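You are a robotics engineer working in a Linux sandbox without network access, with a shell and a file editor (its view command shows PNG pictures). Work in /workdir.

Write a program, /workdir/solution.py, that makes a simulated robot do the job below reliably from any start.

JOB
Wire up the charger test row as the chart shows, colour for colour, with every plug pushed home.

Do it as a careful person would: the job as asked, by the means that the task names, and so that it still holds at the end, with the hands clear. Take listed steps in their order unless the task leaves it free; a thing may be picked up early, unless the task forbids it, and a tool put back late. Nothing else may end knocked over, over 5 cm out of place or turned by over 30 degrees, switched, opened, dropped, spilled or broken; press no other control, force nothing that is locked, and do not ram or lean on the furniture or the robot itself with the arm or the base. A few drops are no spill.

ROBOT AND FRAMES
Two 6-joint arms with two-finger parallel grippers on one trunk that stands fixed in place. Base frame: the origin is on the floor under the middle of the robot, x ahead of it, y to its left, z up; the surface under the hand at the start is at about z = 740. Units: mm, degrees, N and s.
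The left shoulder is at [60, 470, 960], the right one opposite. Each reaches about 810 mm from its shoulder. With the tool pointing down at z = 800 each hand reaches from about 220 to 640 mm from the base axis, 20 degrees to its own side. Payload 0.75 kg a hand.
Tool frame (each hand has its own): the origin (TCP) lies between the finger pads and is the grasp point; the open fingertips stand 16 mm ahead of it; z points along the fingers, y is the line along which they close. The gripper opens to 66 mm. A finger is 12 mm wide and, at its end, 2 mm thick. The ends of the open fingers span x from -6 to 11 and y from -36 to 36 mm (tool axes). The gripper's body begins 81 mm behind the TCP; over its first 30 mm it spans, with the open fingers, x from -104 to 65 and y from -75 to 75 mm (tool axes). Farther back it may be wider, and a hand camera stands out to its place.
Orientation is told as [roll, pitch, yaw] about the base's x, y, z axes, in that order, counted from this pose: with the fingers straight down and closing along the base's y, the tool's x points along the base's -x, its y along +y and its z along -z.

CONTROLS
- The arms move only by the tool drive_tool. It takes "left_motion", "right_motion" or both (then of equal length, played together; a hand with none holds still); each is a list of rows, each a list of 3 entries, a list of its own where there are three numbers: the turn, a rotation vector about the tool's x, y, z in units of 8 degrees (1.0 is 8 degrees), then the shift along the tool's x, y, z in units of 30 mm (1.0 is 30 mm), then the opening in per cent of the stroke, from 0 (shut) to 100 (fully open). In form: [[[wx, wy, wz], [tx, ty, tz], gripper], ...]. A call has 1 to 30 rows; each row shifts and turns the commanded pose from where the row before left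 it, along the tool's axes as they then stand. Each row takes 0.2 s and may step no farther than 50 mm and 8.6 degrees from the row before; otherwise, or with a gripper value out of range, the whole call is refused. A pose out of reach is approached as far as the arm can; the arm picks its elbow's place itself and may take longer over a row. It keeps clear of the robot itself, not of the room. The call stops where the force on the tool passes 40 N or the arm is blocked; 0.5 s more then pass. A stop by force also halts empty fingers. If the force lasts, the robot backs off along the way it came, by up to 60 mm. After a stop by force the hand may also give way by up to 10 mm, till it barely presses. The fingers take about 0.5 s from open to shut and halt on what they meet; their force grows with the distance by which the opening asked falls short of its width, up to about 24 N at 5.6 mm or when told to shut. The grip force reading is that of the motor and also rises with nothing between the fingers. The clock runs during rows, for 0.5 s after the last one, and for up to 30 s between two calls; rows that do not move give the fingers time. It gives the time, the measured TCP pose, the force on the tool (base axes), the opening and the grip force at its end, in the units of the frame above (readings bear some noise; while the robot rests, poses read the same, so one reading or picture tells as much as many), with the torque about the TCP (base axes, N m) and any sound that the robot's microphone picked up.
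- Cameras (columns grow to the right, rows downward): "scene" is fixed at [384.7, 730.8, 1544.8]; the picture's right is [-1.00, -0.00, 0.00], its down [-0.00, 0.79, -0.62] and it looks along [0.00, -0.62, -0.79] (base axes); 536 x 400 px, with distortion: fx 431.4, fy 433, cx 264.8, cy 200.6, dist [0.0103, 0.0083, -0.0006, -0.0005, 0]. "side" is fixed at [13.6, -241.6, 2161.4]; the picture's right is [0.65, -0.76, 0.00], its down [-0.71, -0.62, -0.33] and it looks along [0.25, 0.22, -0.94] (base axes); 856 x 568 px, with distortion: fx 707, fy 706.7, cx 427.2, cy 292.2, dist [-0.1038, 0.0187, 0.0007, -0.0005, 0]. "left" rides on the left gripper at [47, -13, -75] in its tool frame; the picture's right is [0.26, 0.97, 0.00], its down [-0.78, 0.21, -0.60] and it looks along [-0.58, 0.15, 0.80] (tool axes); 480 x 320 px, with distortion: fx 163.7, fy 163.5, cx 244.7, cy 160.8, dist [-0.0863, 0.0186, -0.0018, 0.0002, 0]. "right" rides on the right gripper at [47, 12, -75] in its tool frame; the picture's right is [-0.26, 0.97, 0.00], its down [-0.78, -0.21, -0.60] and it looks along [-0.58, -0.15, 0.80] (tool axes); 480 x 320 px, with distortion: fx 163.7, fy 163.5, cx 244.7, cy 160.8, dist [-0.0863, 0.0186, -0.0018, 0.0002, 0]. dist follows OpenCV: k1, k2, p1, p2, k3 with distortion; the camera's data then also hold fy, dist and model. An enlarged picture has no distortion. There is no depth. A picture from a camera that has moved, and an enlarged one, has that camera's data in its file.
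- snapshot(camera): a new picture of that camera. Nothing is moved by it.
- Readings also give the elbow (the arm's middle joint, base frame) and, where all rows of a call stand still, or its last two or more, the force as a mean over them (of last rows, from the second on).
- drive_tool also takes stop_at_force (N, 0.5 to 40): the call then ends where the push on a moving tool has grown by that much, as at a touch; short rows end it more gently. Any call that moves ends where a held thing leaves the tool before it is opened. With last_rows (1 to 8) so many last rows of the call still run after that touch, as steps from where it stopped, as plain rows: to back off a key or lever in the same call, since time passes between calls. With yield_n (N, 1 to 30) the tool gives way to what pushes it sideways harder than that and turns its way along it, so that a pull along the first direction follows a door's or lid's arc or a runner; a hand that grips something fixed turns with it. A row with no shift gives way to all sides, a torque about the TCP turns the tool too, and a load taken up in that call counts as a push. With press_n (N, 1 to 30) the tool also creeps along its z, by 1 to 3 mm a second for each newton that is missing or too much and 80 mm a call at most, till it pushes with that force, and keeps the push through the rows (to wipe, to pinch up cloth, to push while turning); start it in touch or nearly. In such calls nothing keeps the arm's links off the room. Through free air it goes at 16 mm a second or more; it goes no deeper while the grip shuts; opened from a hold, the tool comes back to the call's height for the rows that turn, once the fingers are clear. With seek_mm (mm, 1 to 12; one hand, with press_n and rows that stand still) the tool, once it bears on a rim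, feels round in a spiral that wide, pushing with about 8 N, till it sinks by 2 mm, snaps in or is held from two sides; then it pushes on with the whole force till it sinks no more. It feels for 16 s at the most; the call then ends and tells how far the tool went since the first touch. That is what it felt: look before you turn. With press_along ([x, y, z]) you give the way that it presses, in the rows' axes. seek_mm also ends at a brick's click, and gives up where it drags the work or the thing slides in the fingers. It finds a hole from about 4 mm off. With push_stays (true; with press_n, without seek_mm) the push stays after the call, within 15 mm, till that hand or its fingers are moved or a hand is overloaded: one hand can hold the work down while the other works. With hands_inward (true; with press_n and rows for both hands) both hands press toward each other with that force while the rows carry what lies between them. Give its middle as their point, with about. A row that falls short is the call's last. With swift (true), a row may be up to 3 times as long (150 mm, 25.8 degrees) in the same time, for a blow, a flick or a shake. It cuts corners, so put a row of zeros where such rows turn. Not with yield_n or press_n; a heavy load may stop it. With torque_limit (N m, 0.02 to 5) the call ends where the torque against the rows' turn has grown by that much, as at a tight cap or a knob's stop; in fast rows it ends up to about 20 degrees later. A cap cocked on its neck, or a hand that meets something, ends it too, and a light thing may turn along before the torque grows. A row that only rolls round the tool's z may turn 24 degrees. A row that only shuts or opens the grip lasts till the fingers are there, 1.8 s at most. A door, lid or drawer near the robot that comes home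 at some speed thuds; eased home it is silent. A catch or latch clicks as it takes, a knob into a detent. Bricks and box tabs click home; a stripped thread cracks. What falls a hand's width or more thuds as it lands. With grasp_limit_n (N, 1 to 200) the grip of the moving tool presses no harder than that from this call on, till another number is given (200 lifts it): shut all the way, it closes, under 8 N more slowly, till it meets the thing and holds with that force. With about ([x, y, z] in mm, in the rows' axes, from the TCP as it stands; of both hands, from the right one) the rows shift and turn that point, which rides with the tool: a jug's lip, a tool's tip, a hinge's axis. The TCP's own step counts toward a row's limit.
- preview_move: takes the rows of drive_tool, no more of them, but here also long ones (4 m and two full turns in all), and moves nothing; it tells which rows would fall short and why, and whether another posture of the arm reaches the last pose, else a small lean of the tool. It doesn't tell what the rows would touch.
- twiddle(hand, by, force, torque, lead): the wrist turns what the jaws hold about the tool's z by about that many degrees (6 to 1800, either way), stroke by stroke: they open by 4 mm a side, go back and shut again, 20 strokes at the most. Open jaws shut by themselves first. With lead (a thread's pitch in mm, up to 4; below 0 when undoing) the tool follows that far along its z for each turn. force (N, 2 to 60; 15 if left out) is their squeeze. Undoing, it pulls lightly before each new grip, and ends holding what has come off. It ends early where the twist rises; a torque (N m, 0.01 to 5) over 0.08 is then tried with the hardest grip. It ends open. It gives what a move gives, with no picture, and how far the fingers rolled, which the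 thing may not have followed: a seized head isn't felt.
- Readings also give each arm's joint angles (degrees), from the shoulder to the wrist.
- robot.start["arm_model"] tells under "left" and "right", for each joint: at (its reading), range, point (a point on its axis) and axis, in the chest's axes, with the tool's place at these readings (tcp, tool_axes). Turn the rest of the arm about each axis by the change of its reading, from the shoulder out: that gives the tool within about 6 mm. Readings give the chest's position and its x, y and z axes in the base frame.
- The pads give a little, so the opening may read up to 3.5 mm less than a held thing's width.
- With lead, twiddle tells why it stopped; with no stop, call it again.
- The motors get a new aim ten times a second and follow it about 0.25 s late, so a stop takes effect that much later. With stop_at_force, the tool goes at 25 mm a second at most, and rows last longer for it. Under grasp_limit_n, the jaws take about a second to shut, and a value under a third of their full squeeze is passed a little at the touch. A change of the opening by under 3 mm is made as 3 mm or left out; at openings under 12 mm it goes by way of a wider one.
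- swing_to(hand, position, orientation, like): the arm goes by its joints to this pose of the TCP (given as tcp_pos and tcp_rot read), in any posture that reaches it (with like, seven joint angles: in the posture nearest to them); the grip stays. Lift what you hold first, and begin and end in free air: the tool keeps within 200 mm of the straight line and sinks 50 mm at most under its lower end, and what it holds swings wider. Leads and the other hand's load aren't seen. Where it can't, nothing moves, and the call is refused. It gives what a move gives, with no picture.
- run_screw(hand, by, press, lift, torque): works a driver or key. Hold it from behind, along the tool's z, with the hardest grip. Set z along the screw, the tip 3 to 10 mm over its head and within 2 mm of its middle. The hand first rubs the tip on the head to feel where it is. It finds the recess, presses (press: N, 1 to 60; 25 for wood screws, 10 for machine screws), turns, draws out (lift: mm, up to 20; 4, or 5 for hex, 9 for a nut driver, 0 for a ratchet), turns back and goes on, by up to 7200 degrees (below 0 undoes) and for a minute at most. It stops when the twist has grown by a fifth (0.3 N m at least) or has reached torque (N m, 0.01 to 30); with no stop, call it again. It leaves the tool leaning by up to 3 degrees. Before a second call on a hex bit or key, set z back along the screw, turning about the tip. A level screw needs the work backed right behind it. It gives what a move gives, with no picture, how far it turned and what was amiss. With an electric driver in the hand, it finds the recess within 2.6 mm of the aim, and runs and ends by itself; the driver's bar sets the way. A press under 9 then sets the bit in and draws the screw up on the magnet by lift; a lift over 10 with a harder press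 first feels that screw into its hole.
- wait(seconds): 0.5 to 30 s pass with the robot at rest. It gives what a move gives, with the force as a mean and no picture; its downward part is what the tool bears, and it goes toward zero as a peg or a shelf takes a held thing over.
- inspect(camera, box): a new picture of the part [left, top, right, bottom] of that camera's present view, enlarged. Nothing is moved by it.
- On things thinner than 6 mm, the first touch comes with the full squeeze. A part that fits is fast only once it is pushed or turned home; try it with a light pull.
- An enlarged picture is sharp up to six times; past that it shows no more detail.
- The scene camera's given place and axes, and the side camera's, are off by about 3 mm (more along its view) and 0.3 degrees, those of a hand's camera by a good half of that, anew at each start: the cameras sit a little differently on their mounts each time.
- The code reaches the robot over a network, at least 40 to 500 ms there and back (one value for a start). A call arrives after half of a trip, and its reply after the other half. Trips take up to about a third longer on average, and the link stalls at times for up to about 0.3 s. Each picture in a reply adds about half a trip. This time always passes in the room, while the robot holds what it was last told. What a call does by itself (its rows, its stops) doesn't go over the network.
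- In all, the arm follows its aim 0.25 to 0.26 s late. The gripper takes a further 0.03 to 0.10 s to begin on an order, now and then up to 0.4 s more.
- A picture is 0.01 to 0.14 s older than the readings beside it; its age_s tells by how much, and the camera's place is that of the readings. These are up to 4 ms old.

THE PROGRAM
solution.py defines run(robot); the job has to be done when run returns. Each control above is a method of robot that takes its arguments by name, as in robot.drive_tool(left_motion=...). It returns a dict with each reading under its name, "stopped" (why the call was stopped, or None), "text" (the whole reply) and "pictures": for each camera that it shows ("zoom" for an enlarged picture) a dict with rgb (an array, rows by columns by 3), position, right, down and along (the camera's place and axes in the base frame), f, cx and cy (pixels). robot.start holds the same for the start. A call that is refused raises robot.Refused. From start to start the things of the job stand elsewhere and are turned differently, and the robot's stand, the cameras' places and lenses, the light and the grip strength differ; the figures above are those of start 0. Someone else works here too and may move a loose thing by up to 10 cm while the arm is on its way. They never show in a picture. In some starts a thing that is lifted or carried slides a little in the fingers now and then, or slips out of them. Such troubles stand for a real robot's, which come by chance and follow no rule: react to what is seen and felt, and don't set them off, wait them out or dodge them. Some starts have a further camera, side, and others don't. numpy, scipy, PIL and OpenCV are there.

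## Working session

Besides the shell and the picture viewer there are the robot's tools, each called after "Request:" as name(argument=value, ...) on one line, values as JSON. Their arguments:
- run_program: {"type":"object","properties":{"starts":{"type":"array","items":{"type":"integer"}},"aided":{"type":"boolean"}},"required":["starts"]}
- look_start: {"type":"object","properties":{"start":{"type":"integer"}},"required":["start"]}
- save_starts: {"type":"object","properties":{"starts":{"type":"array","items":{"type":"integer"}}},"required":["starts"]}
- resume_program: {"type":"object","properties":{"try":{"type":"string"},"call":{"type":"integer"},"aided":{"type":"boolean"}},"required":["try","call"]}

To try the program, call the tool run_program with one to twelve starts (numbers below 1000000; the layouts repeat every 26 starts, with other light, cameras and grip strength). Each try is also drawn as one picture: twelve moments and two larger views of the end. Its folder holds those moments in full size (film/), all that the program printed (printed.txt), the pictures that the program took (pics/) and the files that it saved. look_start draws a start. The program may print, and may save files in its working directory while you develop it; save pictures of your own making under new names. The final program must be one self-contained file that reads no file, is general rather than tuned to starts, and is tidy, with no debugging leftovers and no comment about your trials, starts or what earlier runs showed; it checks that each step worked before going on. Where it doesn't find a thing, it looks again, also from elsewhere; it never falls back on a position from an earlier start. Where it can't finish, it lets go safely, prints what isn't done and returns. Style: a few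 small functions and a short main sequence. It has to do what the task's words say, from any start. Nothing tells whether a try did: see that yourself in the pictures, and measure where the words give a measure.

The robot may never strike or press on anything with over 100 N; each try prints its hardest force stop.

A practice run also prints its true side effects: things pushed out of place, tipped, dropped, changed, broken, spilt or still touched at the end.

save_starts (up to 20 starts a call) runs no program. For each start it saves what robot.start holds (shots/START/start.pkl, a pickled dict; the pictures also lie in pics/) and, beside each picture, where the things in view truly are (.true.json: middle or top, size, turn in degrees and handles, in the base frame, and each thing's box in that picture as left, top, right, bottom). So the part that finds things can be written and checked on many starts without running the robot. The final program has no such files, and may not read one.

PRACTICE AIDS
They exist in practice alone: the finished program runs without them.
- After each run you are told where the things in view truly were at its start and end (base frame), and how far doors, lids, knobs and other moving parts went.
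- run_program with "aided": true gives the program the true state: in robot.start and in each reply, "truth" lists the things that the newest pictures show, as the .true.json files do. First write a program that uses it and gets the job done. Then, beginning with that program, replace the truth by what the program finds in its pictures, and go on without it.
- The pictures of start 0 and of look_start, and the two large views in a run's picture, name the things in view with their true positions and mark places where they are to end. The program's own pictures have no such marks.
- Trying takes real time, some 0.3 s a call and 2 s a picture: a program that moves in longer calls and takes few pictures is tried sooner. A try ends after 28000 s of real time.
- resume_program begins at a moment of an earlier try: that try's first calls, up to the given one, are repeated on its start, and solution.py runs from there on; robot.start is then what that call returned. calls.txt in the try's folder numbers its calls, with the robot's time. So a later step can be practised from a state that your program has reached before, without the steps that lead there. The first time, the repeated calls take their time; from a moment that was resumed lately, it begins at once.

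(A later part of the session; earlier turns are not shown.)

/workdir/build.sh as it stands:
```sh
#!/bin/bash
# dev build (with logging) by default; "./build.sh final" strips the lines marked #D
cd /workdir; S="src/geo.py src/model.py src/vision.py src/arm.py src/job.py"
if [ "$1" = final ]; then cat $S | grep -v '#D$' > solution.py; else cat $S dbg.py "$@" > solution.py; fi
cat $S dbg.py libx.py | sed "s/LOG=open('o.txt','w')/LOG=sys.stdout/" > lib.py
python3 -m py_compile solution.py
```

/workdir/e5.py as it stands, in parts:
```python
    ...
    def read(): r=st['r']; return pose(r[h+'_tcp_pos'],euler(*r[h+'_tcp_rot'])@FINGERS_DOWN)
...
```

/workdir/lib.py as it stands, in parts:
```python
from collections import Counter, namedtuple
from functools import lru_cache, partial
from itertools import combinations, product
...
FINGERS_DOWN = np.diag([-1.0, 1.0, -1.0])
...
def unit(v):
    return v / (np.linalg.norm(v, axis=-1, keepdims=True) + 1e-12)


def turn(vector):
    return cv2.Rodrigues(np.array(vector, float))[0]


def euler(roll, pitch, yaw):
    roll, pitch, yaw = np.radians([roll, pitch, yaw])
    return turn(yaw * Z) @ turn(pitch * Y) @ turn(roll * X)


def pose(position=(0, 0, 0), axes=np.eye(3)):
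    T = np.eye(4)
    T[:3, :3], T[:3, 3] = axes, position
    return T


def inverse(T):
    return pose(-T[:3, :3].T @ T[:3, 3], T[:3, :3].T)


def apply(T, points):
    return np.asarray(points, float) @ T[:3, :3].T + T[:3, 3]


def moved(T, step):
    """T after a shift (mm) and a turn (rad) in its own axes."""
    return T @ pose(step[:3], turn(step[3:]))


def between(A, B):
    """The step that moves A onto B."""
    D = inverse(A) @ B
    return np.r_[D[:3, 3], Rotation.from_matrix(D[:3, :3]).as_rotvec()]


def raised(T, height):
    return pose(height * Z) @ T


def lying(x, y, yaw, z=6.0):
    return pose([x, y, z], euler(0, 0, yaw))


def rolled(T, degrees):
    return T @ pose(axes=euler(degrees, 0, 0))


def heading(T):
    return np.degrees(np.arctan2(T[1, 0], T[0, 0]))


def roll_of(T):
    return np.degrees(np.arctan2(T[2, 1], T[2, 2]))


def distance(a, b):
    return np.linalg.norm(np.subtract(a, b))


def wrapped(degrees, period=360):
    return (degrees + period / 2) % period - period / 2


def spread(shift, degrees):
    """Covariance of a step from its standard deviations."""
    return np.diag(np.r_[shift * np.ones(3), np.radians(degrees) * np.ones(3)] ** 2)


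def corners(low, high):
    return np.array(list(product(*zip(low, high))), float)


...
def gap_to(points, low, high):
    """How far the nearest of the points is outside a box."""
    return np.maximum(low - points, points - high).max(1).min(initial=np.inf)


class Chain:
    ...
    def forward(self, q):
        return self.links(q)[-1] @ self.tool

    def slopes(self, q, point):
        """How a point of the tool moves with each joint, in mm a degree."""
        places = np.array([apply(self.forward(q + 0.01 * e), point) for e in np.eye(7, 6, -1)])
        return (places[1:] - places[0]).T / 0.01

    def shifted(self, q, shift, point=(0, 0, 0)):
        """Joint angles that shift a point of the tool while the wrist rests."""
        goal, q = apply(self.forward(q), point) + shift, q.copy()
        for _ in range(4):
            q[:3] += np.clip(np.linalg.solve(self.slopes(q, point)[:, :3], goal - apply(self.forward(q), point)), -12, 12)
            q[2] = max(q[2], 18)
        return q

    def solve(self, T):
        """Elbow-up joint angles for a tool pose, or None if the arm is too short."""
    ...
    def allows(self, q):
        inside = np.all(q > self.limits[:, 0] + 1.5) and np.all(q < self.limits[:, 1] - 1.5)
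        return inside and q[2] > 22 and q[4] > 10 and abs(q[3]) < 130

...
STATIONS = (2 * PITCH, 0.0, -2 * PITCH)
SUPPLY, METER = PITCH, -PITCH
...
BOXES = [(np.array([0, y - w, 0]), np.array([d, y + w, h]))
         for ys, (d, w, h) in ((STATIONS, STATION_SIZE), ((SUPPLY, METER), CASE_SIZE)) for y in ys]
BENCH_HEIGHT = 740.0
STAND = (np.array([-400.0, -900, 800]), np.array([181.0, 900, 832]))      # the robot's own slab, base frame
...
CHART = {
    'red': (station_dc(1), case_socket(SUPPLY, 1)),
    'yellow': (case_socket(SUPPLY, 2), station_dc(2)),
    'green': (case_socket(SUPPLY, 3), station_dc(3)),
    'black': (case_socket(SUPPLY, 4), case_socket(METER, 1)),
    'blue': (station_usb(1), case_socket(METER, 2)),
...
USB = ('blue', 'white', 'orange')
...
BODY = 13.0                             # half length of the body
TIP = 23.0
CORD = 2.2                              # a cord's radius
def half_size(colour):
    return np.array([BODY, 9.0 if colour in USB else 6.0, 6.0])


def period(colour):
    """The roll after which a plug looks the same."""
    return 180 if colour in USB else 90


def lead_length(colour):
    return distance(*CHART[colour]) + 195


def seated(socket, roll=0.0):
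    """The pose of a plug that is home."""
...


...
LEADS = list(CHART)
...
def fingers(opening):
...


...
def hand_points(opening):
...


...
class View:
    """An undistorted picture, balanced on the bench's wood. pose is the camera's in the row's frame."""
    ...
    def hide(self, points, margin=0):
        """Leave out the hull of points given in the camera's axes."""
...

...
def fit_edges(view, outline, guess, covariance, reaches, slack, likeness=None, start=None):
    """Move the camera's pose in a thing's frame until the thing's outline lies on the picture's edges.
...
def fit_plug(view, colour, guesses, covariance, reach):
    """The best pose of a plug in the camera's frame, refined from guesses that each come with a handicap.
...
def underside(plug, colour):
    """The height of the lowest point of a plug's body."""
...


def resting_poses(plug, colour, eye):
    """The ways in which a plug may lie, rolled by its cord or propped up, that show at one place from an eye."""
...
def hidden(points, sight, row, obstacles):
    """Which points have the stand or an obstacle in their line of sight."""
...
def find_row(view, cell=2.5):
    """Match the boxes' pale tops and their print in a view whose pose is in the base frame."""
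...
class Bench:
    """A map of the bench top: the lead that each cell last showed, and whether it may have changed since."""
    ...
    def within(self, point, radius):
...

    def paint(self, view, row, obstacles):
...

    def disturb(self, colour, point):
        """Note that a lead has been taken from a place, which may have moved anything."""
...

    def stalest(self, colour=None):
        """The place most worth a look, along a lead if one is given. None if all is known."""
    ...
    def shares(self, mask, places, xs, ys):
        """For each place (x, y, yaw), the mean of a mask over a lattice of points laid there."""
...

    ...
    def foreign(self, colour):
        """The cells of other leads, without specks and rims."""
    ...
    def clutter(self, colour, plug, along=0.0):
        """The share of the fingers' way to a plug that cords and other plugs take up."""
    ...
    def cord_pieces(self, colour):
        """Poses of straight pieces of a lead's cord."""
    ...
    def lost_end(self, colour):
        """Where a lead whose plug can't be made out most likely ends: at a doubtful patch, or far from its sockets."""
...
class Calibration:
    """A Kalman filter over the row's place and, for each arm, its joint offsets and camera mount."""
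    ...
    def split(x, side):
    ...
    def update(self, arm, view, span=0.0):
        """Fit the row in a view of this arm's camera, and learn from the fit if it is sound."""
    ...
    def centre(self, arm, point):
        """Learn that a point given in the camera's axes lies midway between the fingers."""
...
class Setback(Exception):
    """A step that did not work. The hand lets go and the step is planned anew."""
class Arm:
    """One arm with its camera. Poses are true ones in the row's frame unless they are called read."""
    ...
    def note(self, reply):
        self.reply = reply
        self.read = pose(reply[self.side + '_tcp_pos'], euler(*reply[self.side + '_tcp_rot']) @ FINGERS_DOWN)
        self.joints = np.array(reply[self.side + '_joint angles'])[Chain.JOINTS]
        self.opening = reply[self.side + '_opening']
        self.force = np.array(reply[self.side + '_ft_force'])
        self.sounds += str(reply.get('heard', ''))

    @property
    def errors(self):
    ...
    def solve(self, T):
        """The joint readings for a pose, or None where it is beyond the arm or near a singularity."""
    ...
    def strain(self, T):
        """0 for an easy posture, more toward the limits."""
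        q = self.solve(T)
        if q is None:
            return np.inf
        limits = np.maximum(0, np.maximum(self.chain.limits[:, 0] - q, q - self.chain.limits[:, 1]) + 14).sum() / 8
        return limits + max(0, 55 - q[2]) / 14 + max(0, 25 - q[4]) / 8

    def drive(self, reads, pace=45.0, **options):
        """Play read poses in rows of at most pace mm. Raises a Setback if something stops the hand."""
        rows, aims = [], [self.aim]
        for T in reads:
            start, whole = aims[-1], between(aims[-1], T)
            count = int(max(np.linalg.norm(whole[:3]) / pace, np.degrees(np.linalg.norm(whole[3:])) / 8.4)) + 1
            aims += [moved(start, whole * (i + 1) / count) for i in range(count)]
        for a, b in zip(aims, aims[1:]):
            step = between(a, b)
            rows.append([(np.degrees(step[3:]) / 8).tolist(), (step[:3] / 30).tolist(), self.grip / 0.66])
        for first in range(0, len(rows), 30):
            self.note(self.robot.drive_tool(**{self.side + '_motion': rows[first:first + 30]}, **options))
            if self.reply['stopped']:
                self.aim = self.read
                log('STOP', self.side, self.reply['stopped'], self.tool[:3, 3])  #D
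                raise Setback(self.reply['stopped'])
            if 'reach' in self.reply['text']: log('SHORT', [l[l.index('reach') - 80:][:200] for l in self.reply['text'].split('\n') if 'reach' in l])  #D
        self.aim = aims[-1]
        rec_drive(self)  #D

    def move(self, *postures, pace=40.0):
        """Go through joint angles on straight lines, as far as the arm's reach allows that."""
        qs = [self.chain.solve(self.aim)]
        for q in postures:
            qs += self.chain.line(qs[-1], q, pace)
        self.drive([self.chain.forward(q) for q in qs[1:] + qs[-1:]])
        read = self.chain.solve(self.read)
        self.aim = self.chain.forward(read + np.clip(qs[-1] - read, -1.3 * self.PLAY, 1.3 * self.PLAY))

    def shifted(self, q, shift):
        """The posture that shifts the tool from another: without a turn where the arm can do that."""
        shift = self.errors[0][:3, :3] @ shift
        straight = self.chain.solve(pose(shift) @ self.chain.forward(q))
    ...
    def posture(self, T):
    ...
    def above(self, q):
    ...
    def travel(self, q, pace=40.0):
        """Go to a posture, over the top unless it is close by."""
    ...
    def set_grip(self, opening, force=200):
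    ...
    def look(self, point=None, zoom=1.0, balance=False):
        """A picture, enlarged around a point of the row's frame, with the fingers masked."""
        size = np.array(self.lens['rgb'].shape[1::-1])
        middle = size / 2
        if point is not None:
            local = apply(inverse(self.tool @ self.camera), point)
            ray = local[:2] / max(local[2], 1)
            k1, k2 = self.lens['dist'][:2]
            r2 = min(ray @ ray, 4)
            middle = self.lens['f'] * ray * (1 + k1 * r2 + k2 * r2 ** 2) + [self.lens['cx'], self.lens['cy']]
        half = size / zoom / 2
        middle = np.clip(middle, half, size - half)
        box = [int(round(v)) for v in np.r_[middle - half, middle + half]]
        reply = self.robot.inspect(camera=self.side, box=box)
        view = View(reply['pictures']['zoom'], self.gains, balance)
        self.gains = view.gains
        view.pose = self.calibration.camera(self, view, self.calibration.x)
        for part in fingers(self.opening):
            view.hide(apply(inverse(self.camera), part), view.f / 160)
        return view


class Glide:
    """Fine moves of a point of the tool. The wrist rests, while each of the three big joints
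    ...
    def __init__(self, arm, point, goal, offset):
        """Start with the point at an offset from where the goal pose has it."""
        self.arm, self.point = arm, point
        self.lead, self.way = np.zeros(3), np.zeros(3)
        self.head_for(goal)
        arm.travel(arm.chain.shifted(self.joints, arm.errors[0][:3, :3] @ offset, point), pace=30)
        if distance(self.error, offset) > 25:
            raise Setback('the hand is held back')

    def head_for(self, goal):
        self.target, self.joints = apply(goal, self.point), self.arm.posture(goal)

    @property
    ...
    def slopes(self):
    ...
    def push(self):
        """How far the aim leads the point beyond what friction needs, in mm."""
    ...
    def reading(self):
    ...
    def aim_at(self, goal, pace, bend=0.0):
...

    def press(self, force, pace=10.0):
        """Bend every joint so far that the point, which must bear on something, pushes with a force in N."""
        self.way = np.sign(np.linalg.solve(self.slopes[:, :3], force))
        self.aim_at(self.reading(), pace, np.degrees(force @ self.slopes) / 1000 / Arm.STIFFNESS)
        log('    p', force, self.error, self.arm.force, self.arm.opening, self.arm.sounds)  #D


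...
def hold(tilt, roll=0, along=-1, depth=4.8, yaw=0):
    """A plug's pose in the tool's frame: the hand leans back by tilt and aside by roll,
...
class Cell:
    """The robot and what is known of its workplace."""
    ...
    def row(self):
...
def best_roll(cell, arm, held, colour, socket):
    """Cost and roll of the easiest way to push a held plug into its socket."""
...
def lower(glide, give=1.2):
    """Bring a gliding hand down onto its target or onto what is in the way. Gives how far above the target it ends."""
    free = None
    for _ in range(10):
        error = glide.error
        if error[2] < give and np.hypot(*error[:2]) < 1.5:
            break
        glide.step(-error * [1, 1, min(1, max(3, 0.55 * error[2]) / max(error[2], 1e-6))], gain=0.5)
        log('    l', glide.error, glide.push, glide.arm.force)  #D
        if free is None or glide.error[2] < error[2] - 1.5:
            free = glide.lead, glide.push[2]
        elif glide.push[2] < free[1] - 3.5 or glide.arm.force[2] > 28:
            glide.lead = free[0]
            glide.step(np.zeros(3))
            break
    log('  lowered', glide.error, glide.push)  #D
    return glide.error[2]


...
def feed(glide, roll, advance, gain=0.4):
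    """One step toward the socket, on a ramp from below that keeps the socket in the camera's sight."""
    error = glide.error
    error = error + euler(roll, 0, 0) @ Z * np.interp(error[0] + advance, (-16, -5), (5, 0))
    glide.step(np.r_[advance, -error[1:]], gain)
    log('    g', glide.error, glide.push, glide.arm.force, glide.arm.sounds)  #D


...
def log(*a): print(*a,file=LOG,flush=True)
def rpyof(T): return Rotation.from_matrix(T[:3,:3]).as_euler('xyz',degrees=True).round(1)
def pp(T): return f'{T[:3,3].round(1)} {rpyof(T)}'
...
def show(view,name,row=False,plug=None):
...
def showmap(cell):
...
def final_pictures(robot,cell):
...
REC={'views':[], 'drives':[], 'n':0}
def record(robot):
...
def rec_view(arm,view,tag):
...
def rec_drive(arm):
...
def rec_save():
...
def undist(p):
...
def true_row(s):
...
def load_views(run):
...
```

```bash
cd /workdir && awk '/JOB yellow \(0.0, 27.0, 29.9\).*try 0/{f=1} /try 1/{f=0} f' runs/017_start0/o.txt | grep -v -E '^    (l|g|\[)' | cut -c1-140 | head -50
```

```text
JOB yellow (0.0, 27.0, 29.9) [-179.2 -260.8    6. ] [  0.   0. -80.] try 0 t 728.5 call 546
  sight yellow [-179.2 -262.3    4.3] [  0.2   2.  -75.9] 46 0.9 merit 26.5 under -2.1
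  plan insert right 0.88 (35, 0) lies [0.2 2. ] clutter 0.0
  sight yellow [-179.2 -262.7    4.9] [ -2.4   0.5 -76. ] 47 0.96 merit 26.9 under -1.3
  lowered [0.5  0.83 2.98] [-1.53 -3.02 -1.89]
  held yellow [-1.3  0.7 18.3] [178.1 -35.5 179.4] 18 0.9 merit 7.5 open 11.0 moved [ 1.51  0.64  0.6   0.41 -0.17  0.49]
  insert cost 0.7188600867823226 roll 9.78419248620763
  cal (282, 0.72) [ 57.3  46.7  63.6 -37.2  49.8  84.7]
  held yellow [-1.4  0.5 18.6] [178.3 -34.7 179.5] 19 0.95 merit 10.6 open 11.0 moved [ 0.28  0.55 -0.12  0.23 -0.75  0.42]
  socket 14 0.93 [-0.15  0.15  0.05]
    p [6. 0. 0.] [4.08 0.49 1.39] [-13.  -11.9   3.4] 11.0 
  entered [4.08 0.49 1.39]
    p [12.  0.  0.] [4.25 0.69 1.24] [-24.5 -17.7   2.7] 11.0 
    p [16.  0.  0.] [4.48 1.14 1.  ] [-20.3  -9.1   1.4] 11.0 
    p [20.  0.  0.] [6.06 0.79 0.87] [-24.  -10.7   0.2] 11.0 
    p [24.  0.  0.] [8.71 0.8  2.15] [-31.5 -17.7   0.9] 11.0 
    p [28.  0.  0.] [9.   0.96 2.27] [-34.  -15.    2.3] 11.0 
    p [32.  0.  0.] [10.05  0.97  2.65] [-32.5  -9.8  -0.2] 11.0 
  held yellow [-0.6  0.4 19.8] [179.9 -39.2 179.5] 16 0.89 merit 9.1 open 11.0 moved [ 0.02  0.42 -1.43  1.52  4.44  0.52]
  socket 14 0.88 [ 0.03  0.07 -0.08]
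    p [6. 0. 0.] [ 4.09 -0.46  0.2 ] [-15.  -13.3   4.3] 11.0 
  entered [ 4.09 -0.46  0.2 ]
    p [12.  0.  0.] [ 4.17 -0.31  0.16] [-20.7 -14.1   3.7] 11.0 
    p [16.  0.  0.] [4.42 0.13 0.07] [-24.5 -13.2   2.4] 11.0 
    p [20.  0.  0.] [ 6.76  0.51 -0.11] [-20.8  -8.2   1. ] 11.0 
    p [24.  0.  0.] [ 7.02  0.73 -0.15] [-29.1 -12.1   2.1] 11.0 
STOP right stopped in row 1 (right hand): the force on the tool passed its limit at 40 N (the readings are from after the stop); the command
STOP right stopped in row 2 (right hand): the force on the tool passed its limit at 40 N (the readings are from after the stop); the command
  held yellow [-0.7  0.2 20.5] [179.4 -41.7 179.9] 17 0.89 merit 10.3 open 11.0 moved [ 0.45  0.19 -0.47 -0.16  2.44  0.09]
  socket 13 0.87 [-0.12  0.12 -0.17]
    p [6. 0. 0.] [4.92 0.69 0.67] [-9.4 -8.1  1.2] 11.0 
  entered [4.92 0.69 0.67]
    p [12.  0.  0.] [6.45 0.49 0.84] [-8.9  0.5  0.2] 11.0 
    p [16.  0.  0.] [6.97 0.36 0.96] [-18.3  -8.    0.5] 11.0 
    p [20.  0.  0.] [8.46 0.62 1.56] [-28.3 -18.3   0.5] 11.0 
    p [24.  0.  0.] [8.95 0.82 1.61] [-32.4 -16.4   0.6] 11.0 
STOP right stopped in row 1 (right hand): the force on the tool passed its limit at 40 N (the readings are from after the stop); the command
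STOP right stopped in row 2 (right hand): the force on the tool passed its limit at 40 N (the readings are from after the stop); the command
  held yellow [-0.4  0.1 21.2] [ 179.3  -44.4 -179.9] 18 1.0 merit 11.4 open 11.0 moved [ 0.22  0.07 -0.73  0.03  2.69 -0.03]
  socket 12 0.8 [-0.09 -0.05 -0.18]
    p [6. 0. 0.] [ 5.71 -1.08  1.14] [-9.4 -5.6  1.9] 11.0 
  entered [ 5.71 -1.08  1.14]
    p [12.  0.  0.] [ 5.99 -1.12  0.76] [-20.6 -12.4   3.2] 11.0 
    p [16.  0.  0.] [ 7.28 -1.15  0.21] [-20.8 -13.    2.1] 11.0 
    p [20.  0.  0.] [ 9.34 -0.94 -0.01] [-21.4  -6.2   2.3] 10.8 
    p [24.  0.  0.] [ 9.63 -0.72 -0.05] [-31.5 -17.2   3.1] 10.8 
    p [28.  0.  0.] [ 9.69 -0.57 -0.11] [-33.  -11.5   2.9] 10.8 
    p [32.  0.  0.] [ 9.88 -0.42 -0.09] [-34.8 -11.4   2.1] 10.8 
STOP right stopped in row 2 (right hand): the force on the tool passed its limit at 40 N (the readings are from after the stop); the command
  SETBACK stopped in row 2 (right hand): the force on the tool passed its limit at 40 N (the readings are from after the stop); the commande
```

```bash
cd /workdir && cat > ins.py <<'E'
import re,sys,glob
for run in sorted(glob.glob(sys.argv[1])):
    out=[]; cur=None; L=open(run+'/o.txt').read().split('\n')
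    num=lambda s:[float(x) for x in re.findall(r'-?\d+\.?\d*(?:e-?\d+)?',s)]
    for l in L:
        if l.startswith('JOB'): job=l.split()[1][:3]+' %d'%num(l)[1]
        if l.startswith('  plan'): arm=l.split()[2][0]
        if l.startswith('  held'): pitch=num(l)[4]
        if l.startswith('  insert cost'): cur=[f'{job}{arm}']; out.append(cur)
        if l.startswith('  socket'): cur.append(f'p{-pitch:.0f}s{num(l)[0]:.0f}')
        if l.startswith('  entered'): cur[-1]+=' e%.1f'%num(l)[0]
        if l.startswith('    p [') and cur and num(l)[0]>6: n=num(l); cur[-1]=cur[-1].split(' f')[0]+' f%d d%.1f F%.0f'%(n[0],n[3],(n[6]**2+n[7]**2+n[8]**2)**.5)
        if l.startswith('STOP') and cur: cur[-1]='!'+cur[-1]
        if l.startswith('HOME'): cur.append('H'); cur=None
    print(run[-10:]); 
    easy=[c for c in out if len(c)==3 and c[-1]=='H' and '!' not in c[1]]
    print('  easy:',' '.join(c[0].replace(' ','')+':'+c[1].split(' f')[-1].split()[0] for c in easy))
    for c in out:
        if c not in easy: print('  ',' | '.join(c))
E
python3 ins.py 'runs/017*'
```

```text
017_start0
  easy: ora-346r:20 bla99l:24 bla-99r:24 ora-219r:20 red346l:20 red219l:24 gre-292r:24 gre139l:24 yel27r:28 yel179l:24 blu292l:24 blu-139r:20
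   yel 27r | p35s14 e4.1 f32 d10.1 F34 | !!p39s14 e4.1 f24 d7.0 F32 | !!p42s13 e4.9 f24 d8.9 F36 | !p44s12 e5.7 f32 d9.9 F37
   whi -27r | p45s11 e1.5 | p45s0 e1.7
   whi -179r | p21s14 | p21s14 e3.5 f20 d11.2 F30 | H
017_start1
  easy: whi-179r:20 red346l:20 red219l:20 yel179l:24 yel27l:20 bla-99r:28 bla99l:24 blu-139r:24 blu292l:20 gre-292r:24 gre139l:24 ora-346r:20
   ora -219r | !p19s11 e3.6 f28 d7.4 F36 | p21s14 e3.3 f24 d10.9 F27 | H
   whi -27l | p46s0 e2.3 | p45s0 e2.2 | p45s14 e3.3 f20 d9.6 F28 | H
   yel 27r | p62s0 e8.2 f32 d8.7 F29 | p62s0 e7.8 f32 d8.3 F39 | p62s0 e8.2 f32 d8.5 F27 | p62s2 e8.6 f32 d9.4 F31 | p62s0 e9.0 f32 d9.2 F33 | p62s0 e9.2 f32 d9.7 F34
017_start2
  easy: red346l:20 red219l:24 ora-219r:32 ora-346r:20 gre-292r:24 gre139l:28 yel27l:24 bla99l:24 bla-99r:20 whi-179r:24 blu292l:24 blu-139r:24
   yel 179l | p31s11 e1.9 | !p31s11 e3.3 f24 d9.2 F24 | H
   whi -27r | !p28s11 e2.6 f28 d4.8 F25 | p27s14 e3.5 f20 d9.8 F26 | H
```

```bash
cd /workdir && mkdir -p old/src4 && cp src/* old/src4/ && cat > q1.py <<'E'
from lib import *
import glob
Q=np.array([d[2] for r in glob.glob('runs/017*') for d in pickle.load(open(r+'/rec.pkl','rb'))['drives']])
print(np.percentile(Q,[0,1,10,50,90,99,100],axis=0).round(0))
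class R: pass
for s in range(0,26):
    r=R(); r.start=pickle.load(open(f'shots/{s}/start.pkl','rb')); row=true_row(s); row[2,3]=740; cell=Cell(r,row); out=[]
    for c in LEADS:
        for k in CHART[c]:
            w=[(best_roll(cell,a,hold(t),c,k)[0],a.side[0],t) for a in cell.arms for t in range(20,41,5)]; b=min(w)
            if b[0]>0.6: out.append(f'{c[:3]}{k[1]:.0f}:{b[0]:.1f}{b[1]}{b[2]}')
    sc=[]
    for cam in ('left','right'):
        f=find_row(View(undist(r.start['pictures'][cam]))); sc.append((round(f[0],2),round(distance(f[1][:2,3],row[:2,3]))))
    print(s,row[:2,3].round(),round(heading(row)),' '.join(out),sc)
E
./build.sh; python3 q1.py
```

```text
[[ -23.  -57.   39. -120.   10. -157.]
 [  -3.  -15.   52. -109.   17. -135.]
 [  24.   13.   64.  -76.   24.  -36.]
 [  48.   35.   99.  -28.   42.   77.]
 [  66.   57.  130.   10.   72.  144.]
 [  73.   60.  145.   59.   87.  170.]
 [  78.   66.  157.   91.  108.  172.]]
0 [531. -28.] -6  [(0.73, 6), (0.65, 14)]
1 [480. -25.] -6  [(0.6, 9), (0.61, 38)]
2 [484. -27.] -6  [(0.53, 26), (0.55, 21)]
3 [529. -74.] -6  [(0.58, 28), (0.63, 2)]
4 [530. -78.] -6  [(0.6, 17), (0.72, 6)]
5 [535.  69.] -6  [(0.57, 487), (0.53, 33)]
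6 [ 481. -123.] -6 ora-346:0.8r20 [(0.51, 67), (0.47, 184)]
7 [532.  31.] -6  [(0.61, 10), (0.41, 130)]
8 [527. -76.] -6  [(0.54, 23), (0.41, 51)]
9 [534.  72.] -6  [(0.47, 21), (0.44, 91)]
10 [481.  66.] -6  [(0.52, 20), (0.5, 6)]
11 [476.  24.] -6  [(0.58, 37), (0.46, 8)]
12 [579. -37.] -6 yel27:1.1r35 [(0.47, 65), (0.46, 270)]
13 [525. -83.] -6  [(0.51, 18), (0.54, 334)]
14 [580.  75.] -6 bla-100:0.7r40 [(0.5, 27), (0.54, 24)]
15 [478. -69.] -6  [(0.44, 15), (0.55, 28)]
16 [ 482. -129.] -6 ora-346:0.8r20 [(0.66, 322), (0.4, 111)]
17 [524. -76.] -6  [(0.51, 30), (0.44, 185)]
18 [479. -26.] -6  [(0.57, 11), (0.51, 6)]
19 [528. -74.] -6  [(0.68, 11), (0.52, 13)]
20 [ 528. -120.] -6  [(0.54, 7), (0.46, 20)]
21 [480.  20.] -6  [(0.62, 14), (0.45, 307)]
22 [578.  74.] -6 bla-100:0.6r40 [(0.57, 11), (0.4, 334)]
23 [528. -78.] -6  [(0.53, 10), (0.47, 8)]
24 [528. -69.] -6  [(0.57, 15), (0.58, 51)]
25 [526. -23.] -6  [(0.4, 325), (0.45, 129)]
```

```bash
cd /workdir && python3 - <<'E'
import re
def sub(f,a,b,n=1):
    s=open(f).read(); assert s.count(a)>=1,(f,a); open(f,'w').write(s.replace(a,b) if n==0 else s.replace(a,b,n))
g,a,j='src/geo.py','src/arm.py','src/job.py'
sub(g,"return inside and q[2] > 22 and q[4] > 10 and abs(q[3]) < 130","return inside and 22 < q[2] < 153 and q[4] > 10 and abs(q[3]) < 130")
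sub(a,"return limits + max(0, 55 - q[2]) / 14 + max(0, 25 - q[4]) / 8","return limits + max(0, 55 - q[2], q[2] - 135) / 14 + max(0, 25 - q[4]) / 8")
sub(a,"""        self.sounds += str(reply.get('heard', ''))
""","""        self.listen(reply)

    def listen(self, reply):
        self.sounds += reply.get('heard') or ''
        if reply.get('heard'): log('  HEARD', reply['heard'], self.side, reply.get('time'))  #D
""")
sub(a,"""        reply = self.robot.inspect(camera=self.side, box=box)
""","""        reply = self.robot.inspect(camera=self.side, box=box)
        self.listen(reply)
""")
sub(a,"""        self.aim = aims[-1]
        rec_drive(self)  #D
""","""        self.aim = aims[-1]
        rec_drive(self)  #D
        if np.linalg.norm(self.force) > 36.5:
            self.ease()

    def ease(self):
        \"\"\"Back off a little from the force limit, at which the robot drops its aim without a word.\"\"\"
        self.drive([moved(self.aim, 0.12 * between(self.aim, self.read))])
        log('  EASED', self.force)  #D
        if np.linalg.norm(self.force) < 17:
            self.aim = self.read

    def relax(self):
        self.drive([self.read], pace=10)
""")
sub(a,"""        self.aim = self.chain.forward(read + np.clip(qs[-1] - read, -1.3 * self.PLAY, 1.3 * self.PLAY))
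""","""        self.aim = self.chain.forward(read + np.clip(qs[-1] - read, -1.3 * self.PLAY, 1.3 * self.PLAY))
        if distance(self.read[:3, 3], self.chain.forward(qs[-1])[:3, 3]) > 30:
            raise Setback('the hand is held back')
""")
sub(a,"""        self.lead, self.way = np.zeros(3), np.zeros(3)
        self.head_for(goal)
        arm.travel(arm.chain.shifted(self.joints, arm.errors[0][:3, :3] @ offset, point), pace=30)
        if distance(self.error, offset) > 25:
            raise Setback('the hand is held back')

    def head_for(self, goal):
        self.target, self.joints = apply(goal, self.point), self.arm.posture(goal)
""","""        self.lead, self.way = np.zeros(3), np.zeros(3)
        self.target, self.joints = apply(goal, point), arm.posture(goal)
        arm.travel(arm.chain.shifted(self.joints, arm.errors[0][:3, :3] @ offset, point), pace=30)
""")
sub(a,"""    def press(self, force, pace=10.0):
        \"\"\"Bend every joint so far that the point, which must bear on something, pushes with a force in N.\"\"\"
        self.way = np.sign(np.linalg.solve(self.slopes[:, :3], force))
        self.aim_at(self.reading(), pace, np.degrees(force @ self.slopes) / 1000 / Arm.STIFFNESS)
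        log('    p', force, self.error, self.arm.force, self.arm.opening, self.arm.sounds)  #D
""","""    def press(self, force, resting=None):
        \"\"\"Bend every joint so far that the point, which must bear on something, pushes with a force in N.
        A resting joint leaves part of its load to its friction, which keeps the force reading low.\"\"\"
        self.way = np.sign(np.linalg.solve(self.slopes[:, :3], force)) * np.where(np.arange(3) == resting, -0.4, 1)
        self.aim_at(self.reading(), 10, np.degrees(force @ self.slopes) / 1000 / Arm.STIFFNESS)
        log('    p', force, self.error, self.arm.force, self.arm.opening)  #D
""")
sub(a,"""glide.push, glide.arm.force, glide.arm.sounds)""","""glide.push, glide.arm.force)""") if False else None
E
cat > src/job.py <<'E'


# ---------------------------------------------------------------- planning

MOST_TRIES = 16                                     # for one socket
Job = namedtuple('Job', 'colour socket plug aside') # aside: the plug is only to be laid out of the way
Way = namedtuple('Way', 'cost kind arm tilt held')  # held is the pose of what is taken in the tool's frame
NO_WAY = Way(np.inf, None, None, None, None)


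def cheapest(ways):
    return min([NO_WAY, *ways], key=lambda way: way.cost)


def jaws(colour):
    """The opening with which the fingers come down around a plug."""
    return 2 * half_size(colour)[1] + 11


@lru_cache(None)
def hold(tilt, roll=0, along=-1, depth=4.8, yaw=0):
    """A plug's pose in the tool's frame: the hand leans back by tilt and aside by roll,
    and its fingertips reach depth below the plug's axis."""
    axes = euler(roll, 0, 0) @ euler(0, -tilt, yaw) @ FINGERS_DOWN
    lowest = (corners((-6.2, -12, 16.3), (6.2, 12, 16.3)) @ axes.T)[:, 2].min()
    return inverse(pose(along * X - axes[:, 2] * (lowest + depth) / axes[2, 2], axes))


def unrolled(plug):
    return rolled(plug, -roll_of(plug))


def twist(held, period=180):
    """How far the pads are rolled about a held plug's axis from lying flat on its sides."""
    return wrapped(np.degrees(np.arctan2(held[1, 2], held[1, 1])), period)


def tilt_of(held):
    return np.degrees(np.arctan2(held[2, 0], -held[0, 0]))


def pinched(held):
    """A held plug's pose once the pads have centred it and set its axis parallel to themselves."""
    ahead = unit(held[:3, 0] * [1, 0, 1])
    return pose(held[:3, 3] * [1, 0, 1], turn(np.cross(held[:3, 0], ahead)) @ held[:3, :3])


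def held_width(held, colour):
    """The opening that the fingers read on a plug."""
    return 3 + 2 * (half_size(colour) - 2) @ abs(held[1, :3])


class Cell:
    """The robot and what is known of its workplace."""

    def __init__(self, robot, row):
        self.calibration = Calibration(row)
        self.arms = [Arm(robot, side, self.calibration) for side in ('left', 'right')]
        self.bench = Bench(row)
        self.wired = set()
        self.hanging = []           # jobs for plugs that are in their sockets but not home
        self.tries = Counter()      # by socket, and failed pushes by socket and arm
        self.active = self.lead = None

    @property
    def row(self):
        return self.arms[0].errors[0]

    @property
    def obstacles(self):
        return BOXES + [(socket - np.array([42, 9, 7]), socket + np.array([0, 9, 7])) for socket in self.wired]

    def heard(self, sound):
        return sum(arm.sounds.count(sound) for arm in self.arms)

    def open_sockets(self, colour):
        return [socket for socket in CHART[colour] if socket not in self.wired]

    def slack(self, colour, points):
        """How much of a lead is left over when it runs from its wired end to points."""
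        for end in set(CHART[colour]) & self.wired:
            return lead_length(colour) - 45 - np.linalg.norm(points[..., :2] - (end - 45 * X)[:2], axis=-1)
        return np.full(points.shape[:-1], 1000.0)

    def room(self, T, opening):
        """The gap between the fixed things and the hand at a pose or on its way down to it."""
        points = apply(T, hand_points(opening))
        low = points[points[:, 2] < 100]
        near = low[low[:, 0] > -60]
        return min(apply(self.row, low)[:, 0].min(initial=np.inf) - STAND[1][0],
                   points[hand_points(opening)[:, 2] < -10, 2].min() - 4,
                   *(gap_to(near, *box) for box in self.obstacles))

    def effort(self, arm, T, opening, margin=4.0):
        """The cost of bringing a hand down to a pose: infinite if it can't get there."""
        cost = arm.strain(T) + 0.3 * arm.strain(raised(T, 70))
        room = self.room(T, opening) if cost < np.inf else 0
        return cost + max(0, margin + 4 - room) / 6 if room > margin else np.inf

    def park(self, arm):
        side = 1 if arm.side == 'left' else -1
        arm.travel(arm.posture(inverse(self.row) @ pose([330, side * 440, BENCH_HEIGHT + 240], FINGERS_DOWN)))

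    def use(self, arm):
        """Give one arm the room over the bench."""
        if self.active not in (None, arm):
            self.park(self.active)
        self.active = arm
        return arm

    def note(self, view):
        self.bench.paint(view, self.row, self.obstacles)


def best_roll(cell, arm, held, colour, socket):
    """Cost and roll of the easiest way to push a held plug into its socket."""
    opening, upright = 2 * half_size(colour)[1] + 4, -twist(held)
    rolls = [0] if colour in USB else upright + np.array([0, -12, 12, -24, 24])
    efforts = [cell.effort(arm, seated(socket, roll) @ inverse(held), opening, margin=0.5) for roll in rolls]
    return min((effort + abs(roll - upright) / 30, roll) for effort, roll in zip(efforts, rolls))


def insertions(cell, colour, socket):
    """The hands and holds with which a socket can be served, if not far worse than the best."""
    ways = []
    for arm, tilt in product(cell.arms, (20, 25, 30, 35, 39)):
        cost = best_roll(cell, arm, hold(tilt), colour, socket)[0] + 1.5 * cell.tries[socket, arm]
        ways.append(Way(cost + abs(tilt - 31) / 25, 'insert', arm, tilt, hold(tilt)))
    return [way for way in ways if way.cost < cheapest(ways).cost + 1.2]


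def direct_way(cell, colour, plug, ways):
    """The easiest of these ways for a plug as it lies. A rolled one is taken high up, with the hand rolled too."""
    roll, options = roll_of(plug), []
    leans = {0, int(np.clip(roll / 2, -24, 24)) * (abs(roll) > 8)}
    for way, lean in product(ways, leans):
        held = hold(way.tilt, lean, depth=2.5 + abs(lean) / 5) if abs(roll) > 8 else way.held
        effort = cell.effort(way.arm, unrolled(plug) @ inverse(held), jaws(colour))
        if effort < 2.5 and abs(roll - lean) < 38:
            options.append(way._replace(cost=way.cost + 0.5 * effort + abs(roll - lean) / 20, held=held))
    return cheapest(options)


def staging_way(cell, colour, plug):
    """The easiest grasp of any kind. Among other leads the fingertips stay above their cords."""
    along = min((-1, -7, 6), key=lambda along: cell.bench.clutter(colour, plug, along) + abs(along + 1) / 150)
    depth = 2.0 if cell.bench.clutter(colour, plug, along) > 0.03 else 4.8
    ways, best = [], wrapped(roll_of(plug), 90) / 2
    for arm, tilt, roll, yaw in product(cell.arms, (5, 20, 35), (0, -12, 12, -22, 22), (0, 180)):
        held = hold(tilt, roll, along, max(depth, min(5.5, abs(roll) / 4)), yaw)
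        cost = cell.effort(arm, unrolled(plug) @ inverse(held), jaws(colour))
        ways.append(Way(cost + abs(roll - best) / 15 + yaw / 120 + abs(tilt - 20) / 60, 'stage', arm, tilt, held))
    return cheapest(ways)


def plan(cell, job):
    """How to take a plug: straight for its socket if that can be done, else to lay it somewhere better."""
    way, tries = NO_WAY, cell.tries[job.socket]
    if not job.aside and tries % 4 != 3 and cell.bench.clutter(job.colour, job.plug) < 0.04 + 0.015 * tries:
        way = direct_way(cell, job.colour, job.plug, insertions(cell, job.colour, job.socket))
    return way if way.kind else staging_way(cell, job.colour, job.plug)


def tugging_way(cell, colour, point):
    """A way to pinch a lead's cord near a point, and the piece of cord that it is for."""
    ends = set(CHART[colour]) & cell.wired
    pieces = [(distance(piece[:3, 3], point) / 40 + 15 * cell.bench.clutter(colour, piece), piece)
              for piece in cell.bench.cord_pieces(colour) if all(distance(piece[:3, 3], end) > 110 for end in ends)]
    best = NO_WAY, None
    for cost, piece in sorted(pieces, key=lambda option: option[0]):
        if cost > best[0].cost:
            break
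        for arm, tilt, roll, yaw in product(cell.arms, (2, 12), (0, -14, 14), (0, 180)):
            held = hold(tilt, roll, 0, CORD, yaw)
            total = cost + cell.effort(arm, piece @ inverse(held), 20) + abs(roll) / 10 + tilt / 30
            if total < best[0].cost:
                best = Way(total, 'tug', arm, tilt, held), piece
    return best


def tug_shift(cell, way, colour, piece, end):
    """The level shift of a pinched piece of cord that best draws the lead's end to the open middle of the bench."""
    start, options = piece[:3, 3], [(np.inf, np.zeros(3))]
    trail, middle = distance(start, end), np.array([-160, np.mean(CHART[colour], axis=0)[1], 0])
    for length, angle in product((50, 90, 130), range(0, 360, 20)):
        shift = length * euler(0, 0, angle) @ X
        drawn = start + shift - unit(start + shift - end) * min(trail, distance(start + shift, end))
        if start[0] + shift[0] < -70 and cell.slack(colour, start + shift) > trail:
            effort = cell.effort(way.arm, pose(shift + 10 * Z) @ piece @ inverse(way.held), 20)
            remaining = np.linalg.norm((drawn - middle) * [1, 0.3, 0])
            options.append((remaining - 0.2 * distance(drawn, end) + 10 * effort, shift))
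    return min(options, key=lambda option: option[0])[1]


def traps(lead, socket, points):
    """Whether plugs at these points would hook their cords round a wired lead on their way to a socket."""
    ends = np.array(CHART[lead])[:, 1] - socket[1]
    nearer = ends[abs(ends).argmin()]
    return (ends.prod() > 0) & (abs(nearer) > 60) & ((points[..., 1] - socket[1]) * nearer > 0.9 * nearer ** 2) \
        & (points[..., 0] > -165)


def staging_spots(cell, job):
    """Places within the lead's reach where a plug might be laid, the freest and handiest first."""
    colour, socket, plug, _ = job
    places = np.array(list(product(range(-240, -90, 20), range(-440, 441, 20), range(-90, 91, 30))), float)
    places = places[cell.slack(colour, places) > 60]
    crowd = cell.bench.shares(cell.bench.foreign(colour), places, np.linspace(-24, 28, 14), np.linspace(-30, 30, 16))
    shift, swing = np.linalg.norm(places[:, :2] - plug[:2, 3], axis=1), abs(wrapped(places[:, 2] - heading(plug)))
    chance = np.random.default_rng(cell.tries[socket]).random(len(places)) * (1 + cell.tries[socket]) / 4
    costs = (25 * crowd + shift / 200 + swing / 120 + chance + 2 * ((shift < 35) & (swing < 25))
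             + np.linalg.norm(places[:, :2] - socket[:2], axis=1) / 300 + abs(places[:, 2]) / 200
             + 4 * sum(traps(lead, socket, places - [0, 0, 0]) for lead in LEADS))
    return [lying(*place) for place in places[np.argsort(costs)[:1000]]]


def release_pose(spot, held, colour, lean):
    """The tool's pose that lays a held plug on a spot with the hand rolled by lean."""
    T = rolled(spot, lean - twist(held)) @ inverse(held)
    lowest = min(apply(T, hand_points(jaws(colour)))[:, 2].min(), underside(T @ held, colour) + 1)
    return raised(T, 2.5 - lowest)


def staging_pose(cell, job, arm, held):
    """The tool's pose that lays a held plug flat where it can go straight to its socket, or the next best thing."""
    colour, lean = job.colour, twist(held, period(job.colour))
    leans = [np.clip(lean, -50, 50)] if abs(lean) < 70 else np.array([60, -60]) * (-1) ** cell.tries[job.socket]
    spots, ways = staging_spots(cell, job), insertions(cell, colour, job.socket)

    def is_handy(spot):
        turned = (spot @ pose(axes=euler(0, 0, off)) for off in (0, -20, 20))
        return all(direct_way(cell, colour, plug, ways).cost < cheapest(ways).cost + 1.2 for plug in turned)

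    for lean, choosy in product([*leans, np.clip(lean, -20, 20)], (True, False)):
        for spot in spots:
            T = release_pose(spot, held, colour, lean)
            if cell.effort(arm, T, jaws(colour), margin=6) < 2 and (not choosy or is_handy(spot)):
                return T
    return unrolled(job.plug) @ inverse(held)


def loose_ends(cell, colour):
    """A job for each loose plug of a lead on the map, else one without a plug for each open socket."""
    sockets = cell.open_sockets(colour)
    plugs = cell.bench.plugs(colour)[:len(sockets)] if sockets else []
    middle = np.mean([plug[1, 3] for plug in plugs]) if len(plugs) > 1 else None
    lefts = [plug[1, 0] > 0 if middle is None else plug[1, 3] > middle for plug in plugs]
    jobs = [Job(colour, sockets[0 if is_left else -1], plug, False) for plug, is_left in zip(plugs, lefts)]
    jobs = jobs or [Job(colour, socket, None, False) for socket in sockets]
    return [job for job in jobs if cell.tries[job.socket] < MOST_TRIES]


def next_job(cell):
    """What to go on with. A begun lead is finished first, else the one nearest to the row goes next.
    No plug is to be shut in under another's socket or trapped in another's loop."""
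    jobs = [job for colour in LEADS for job in loose_ends(cell, colour)]
    found = [job for job in jobs if job.plug is not None]

    def victims(job):
        return [other for other in found if cell.tries[other.socket] < 3
                and len(cell.open_sockets(job.colour)) == 2 and traps(job.colour, other.socket, other.plug[:3, 3])]

    def cost(job):
        colour, socket, plug, _ = job
        shuts_in = any(other.colour != colour and other.plug[0, 3] > -70 and abs(other.plug[1, 3] - socket[1]) < 90
                       for other in found)
        total = (2 * len(cell.open_sockets(colour)) - 3 * (colour == cell.lead) + 1.5 * max(0, cell.tries[socket] - 4)
                 + 5 * shuts_in + 2 * bool(victims(job)))
        if plug is None:
            return total + 2
        trapped = any(traps(lead, socket, plug[:3, 3]) for lead in LEADS if not cell.open_sockets(lead))
        by_stand = (cell.row @ plug)[0, 3] < STAND[1][0] + 40
        return total + 10 * cell.bench.clutter(colour, plug) - plug[0, 3] / 60 + 1.5 * by_stand + 3 * trapped

    if cell.hanging or not jobs:
        return cell.hanging.pop() if cell.hanging else None
    job = min(jobs, key=cost)
    cell.lead = job.colour
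    return min(victims(job), key=cost)._replace(aside=True) if victims(job) else job


# ---------------------------------------------------------------- looking

def locate_row(robot):
    """The row's pose in the base frame, from the camera that shows it best. The hands move aside if they hide it."""
    found, aside = [], [[0, 0, 0], [0, 1, 0], 100]
    for _ in range(3):
        for camera in ('scene', 'side', 'left', 'right'):
            if camera in robot.start['pictures']:
                box = [0, 0, *robot.start['pictures'][camera]['rgb'].shape[1::-1]]
                found.append(find_row(View(robot.inspect(camera=camera, box=box)['pictures']['zoom'])))
                log('row', camera, found[-1][0], pp(found[-1][1]))  #D
                if found[-1][0] > 1.0:
                    return found[-1][1]
        robot.drive_tool(left_motion=[aside] * 4, right_motion=[[aside[0], [0, -1, 0], 100]] * 4)
    return max(found, key=lambda match: match[0])[1]


def calibrate(cell):
    """Show each hand's camera the row from several sides."""
    for arm in cell.arms:
        cell.park(arm)
    for arm, side in zip(cell.arms, (1, -1)):
        sound = 0
        for x, y, tilt, yaw in ((-110, 280, 5, 0), (-110, 170, 30, -20), (-120, 330, 25, -60), (-130, 220, 20, 50),
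                                (-150, 250, 15, 20), (-140, 360, 10, -30), (-160, 140, 25, 0)):
            q = arm.solve(pose([x, side * y, 125], euler(0, -tilt, side * yaw) @ FINGERS_DOWN))
            if sound < 4 and q is not None:
                cell.use(arm).travel(q)
                view = arm.look(balance=True)
                fit = cell.calibration.update(arm, view, span=(7, 3, 2, 2)[sound])
                sound += fit is not None
                log('cal', arm.side, fit and (fit.found, round(fit.share, 2)), arm.errors[1], pp(cell.row))  #D


def overlook(cell, point, zoom, height=290):
    """Look at a point from above, with the hand that gets there more easily, and note what lies there."""
    views = []
    for arm, tilt, aside in product(cell.arms, (5, -10, 20, -25), (0, 0.3, -0.2)):
        sight = np.array([-np.tan(np.radians(tilt + 7)), aside if arm.side == 'left' else -aside, 1])
        camera, axes = point + height * sight, euler(0, -tilt, 0) @ FINGERS_DOWN
        T = pose(camera - axes @ arm.camera[:3, 3], axes)
        blocked = hidden(point[None] - 12 * X, unit(sight)[None], cell.row, BOXES)[0] or camera[0] > -10
        cost = arm.strain(T) + 5 * blocked + 3 * abs(aside) + abs(tilt - 5) / 30 + 0.5 * (arm is not cell.active)
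        views.append((cost, arm, T))
    _, arm, T = min(views, key=lambda view: view[0])
    cell.bench.stale[cell.bench.within(point, 30)] = False
    cell.use(arm).grip = 66.0
    arm.travel(arm.posture(T))
    view = arm.look(point, zoom, balance=True)
    cell.calibration.update(arm, view)
    cell.note(view)
    rec_view(arm, view, ('survey', point)); log('  look', point, arm.side); show(view, 'survey', row=True)  #D
    return view


def survey(cell, colour=None):
    """Look over the bench: all of it, or until a plug of this colour turns up."""
    while not (colour and cell.bench.plugs(colour)):
        point = cell.bench.stalest(colour)
        if point is None:
            break
        attempt(cell, overlook, point, 1.7)


def sight_plug(view, colour, guesses, reach):
    """A loose plug's pose as its outline in a view gives it, or None."""
    guesses = [(inverse(view.pose) @ plug, handicap) for plug, handicap in guesses]
    fit = fit_plug(view, colour, guesses, spread([reach, reach, 2], np.array([2.2, 1.8, 2.2]) * reach), reach)
    seen = view.pose @ fit.pose
    log('  sight', colour, pp(seen), fit.found, round(fit.share, 2), 'merit', round(fit.merit, 1), 'under', round(underside(seen, colour), 1))  #D
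    show(view, 'sight_' + colour, plug=(colour, fit.pose))  #D
    if fit.merit < 10 or fit.share < 0.55:
        return None
    sight = view.pose[:3, 3] - seen[:3, 3]
    seen = pose(sight / sight[2] * max(0, -underside(seen, colour))) @ seen
    return rolled(unrolled(seen), wrapped(roll_of(seen), period(colour)))


def look_closely(cell, way, target, opening):
    """A picture of a place from where the hand will come down on it."""
    arm = cell.use(way.arm)
    arm.grip = opening
    arm.travel(arm.shifted(arm.posture(target @ inverse(way.held)), 75 * Z))
    view = arm.look(target[:3, 3], 2.2, balance=True)
    cell.note(view)
    rec_view(arm, view, ('close', target))  #D
    return view


def examine(cell, job):
    """Look again at a plug that is on the map. Gives its pose, taken as level, or None if there is none."""
    colour, plug, way = job.colour, job.plug, plan(cell, job)
    view = look_closely(cell, way, plug, jaws(colour)) if way.kind else overlook(cell, plug[:3, 3], 3.0)
    near = [other for other in cell.bench.plugs(colour) if distance(other[:3, 3], plug[:3, 3]) < 25]
    seen = sight_plug(view, colour, resting_poses(near[0] if near else plug, colour, view.pose[:3, 3]), 4)
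    if seen is None:
        cell.bench.mistaken += [(colour, other[:3, 3]) for other in near[:1]]
        return None
    return pose(seen[:3, 3], euler(roll_of(seen), 0, heading(seen)))


def sight_held(arm, colour, held, slack):
    """A picture of the plug in the fingers, and its pose there: None if it is not as it should be."""
    view = arm.look((arm.tool @ held)[:3, 3] + 8 * X, 4)
    rec_view(arm, view, ('held', colour, held, slack))  #D
    held, guesses = pinched(held), []
    for roll, pitch in product({0, round(twist(held, 90))}, (0, -9, 9, -18, 18)):
        guess = rolled(pose(held[:3, 3], euler(0, pitch, 0) @ held[:3, :3]), roll)
        guesses.append((inverse(arm.camera) @ guess, abs(pitch) / 8 + abs(held_width(guess, colour) - arm.opening)))
    fit = fit_plug(view, colour, guesses, spread([slack, 1.5, slack], [2 * slack, 2 * slack, 1]), slack)
    view.hide(apply(fit.pose, corners(-half_size(colour), half_size(colour))), 2)
    log('  held', colour, pp(arm.camera @ fit.pose), fit.found, round(fit.share, 2), 'merit', round(fit.merit, 1), 'open', arm.opening, 'moved', between(held, arm.camera @ fit.pose) * [1, 1, 1, 57, 57, 57])  #D
    view.plug = (colour, fit.pose)  #D
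    return view, arm.camera @ fit.pose if fit.found >= 8 and fit.share > 0.45 else None


def sight_seated(view, colour, socket):
    """The pose of the plug in a socket, or None if there is none."""
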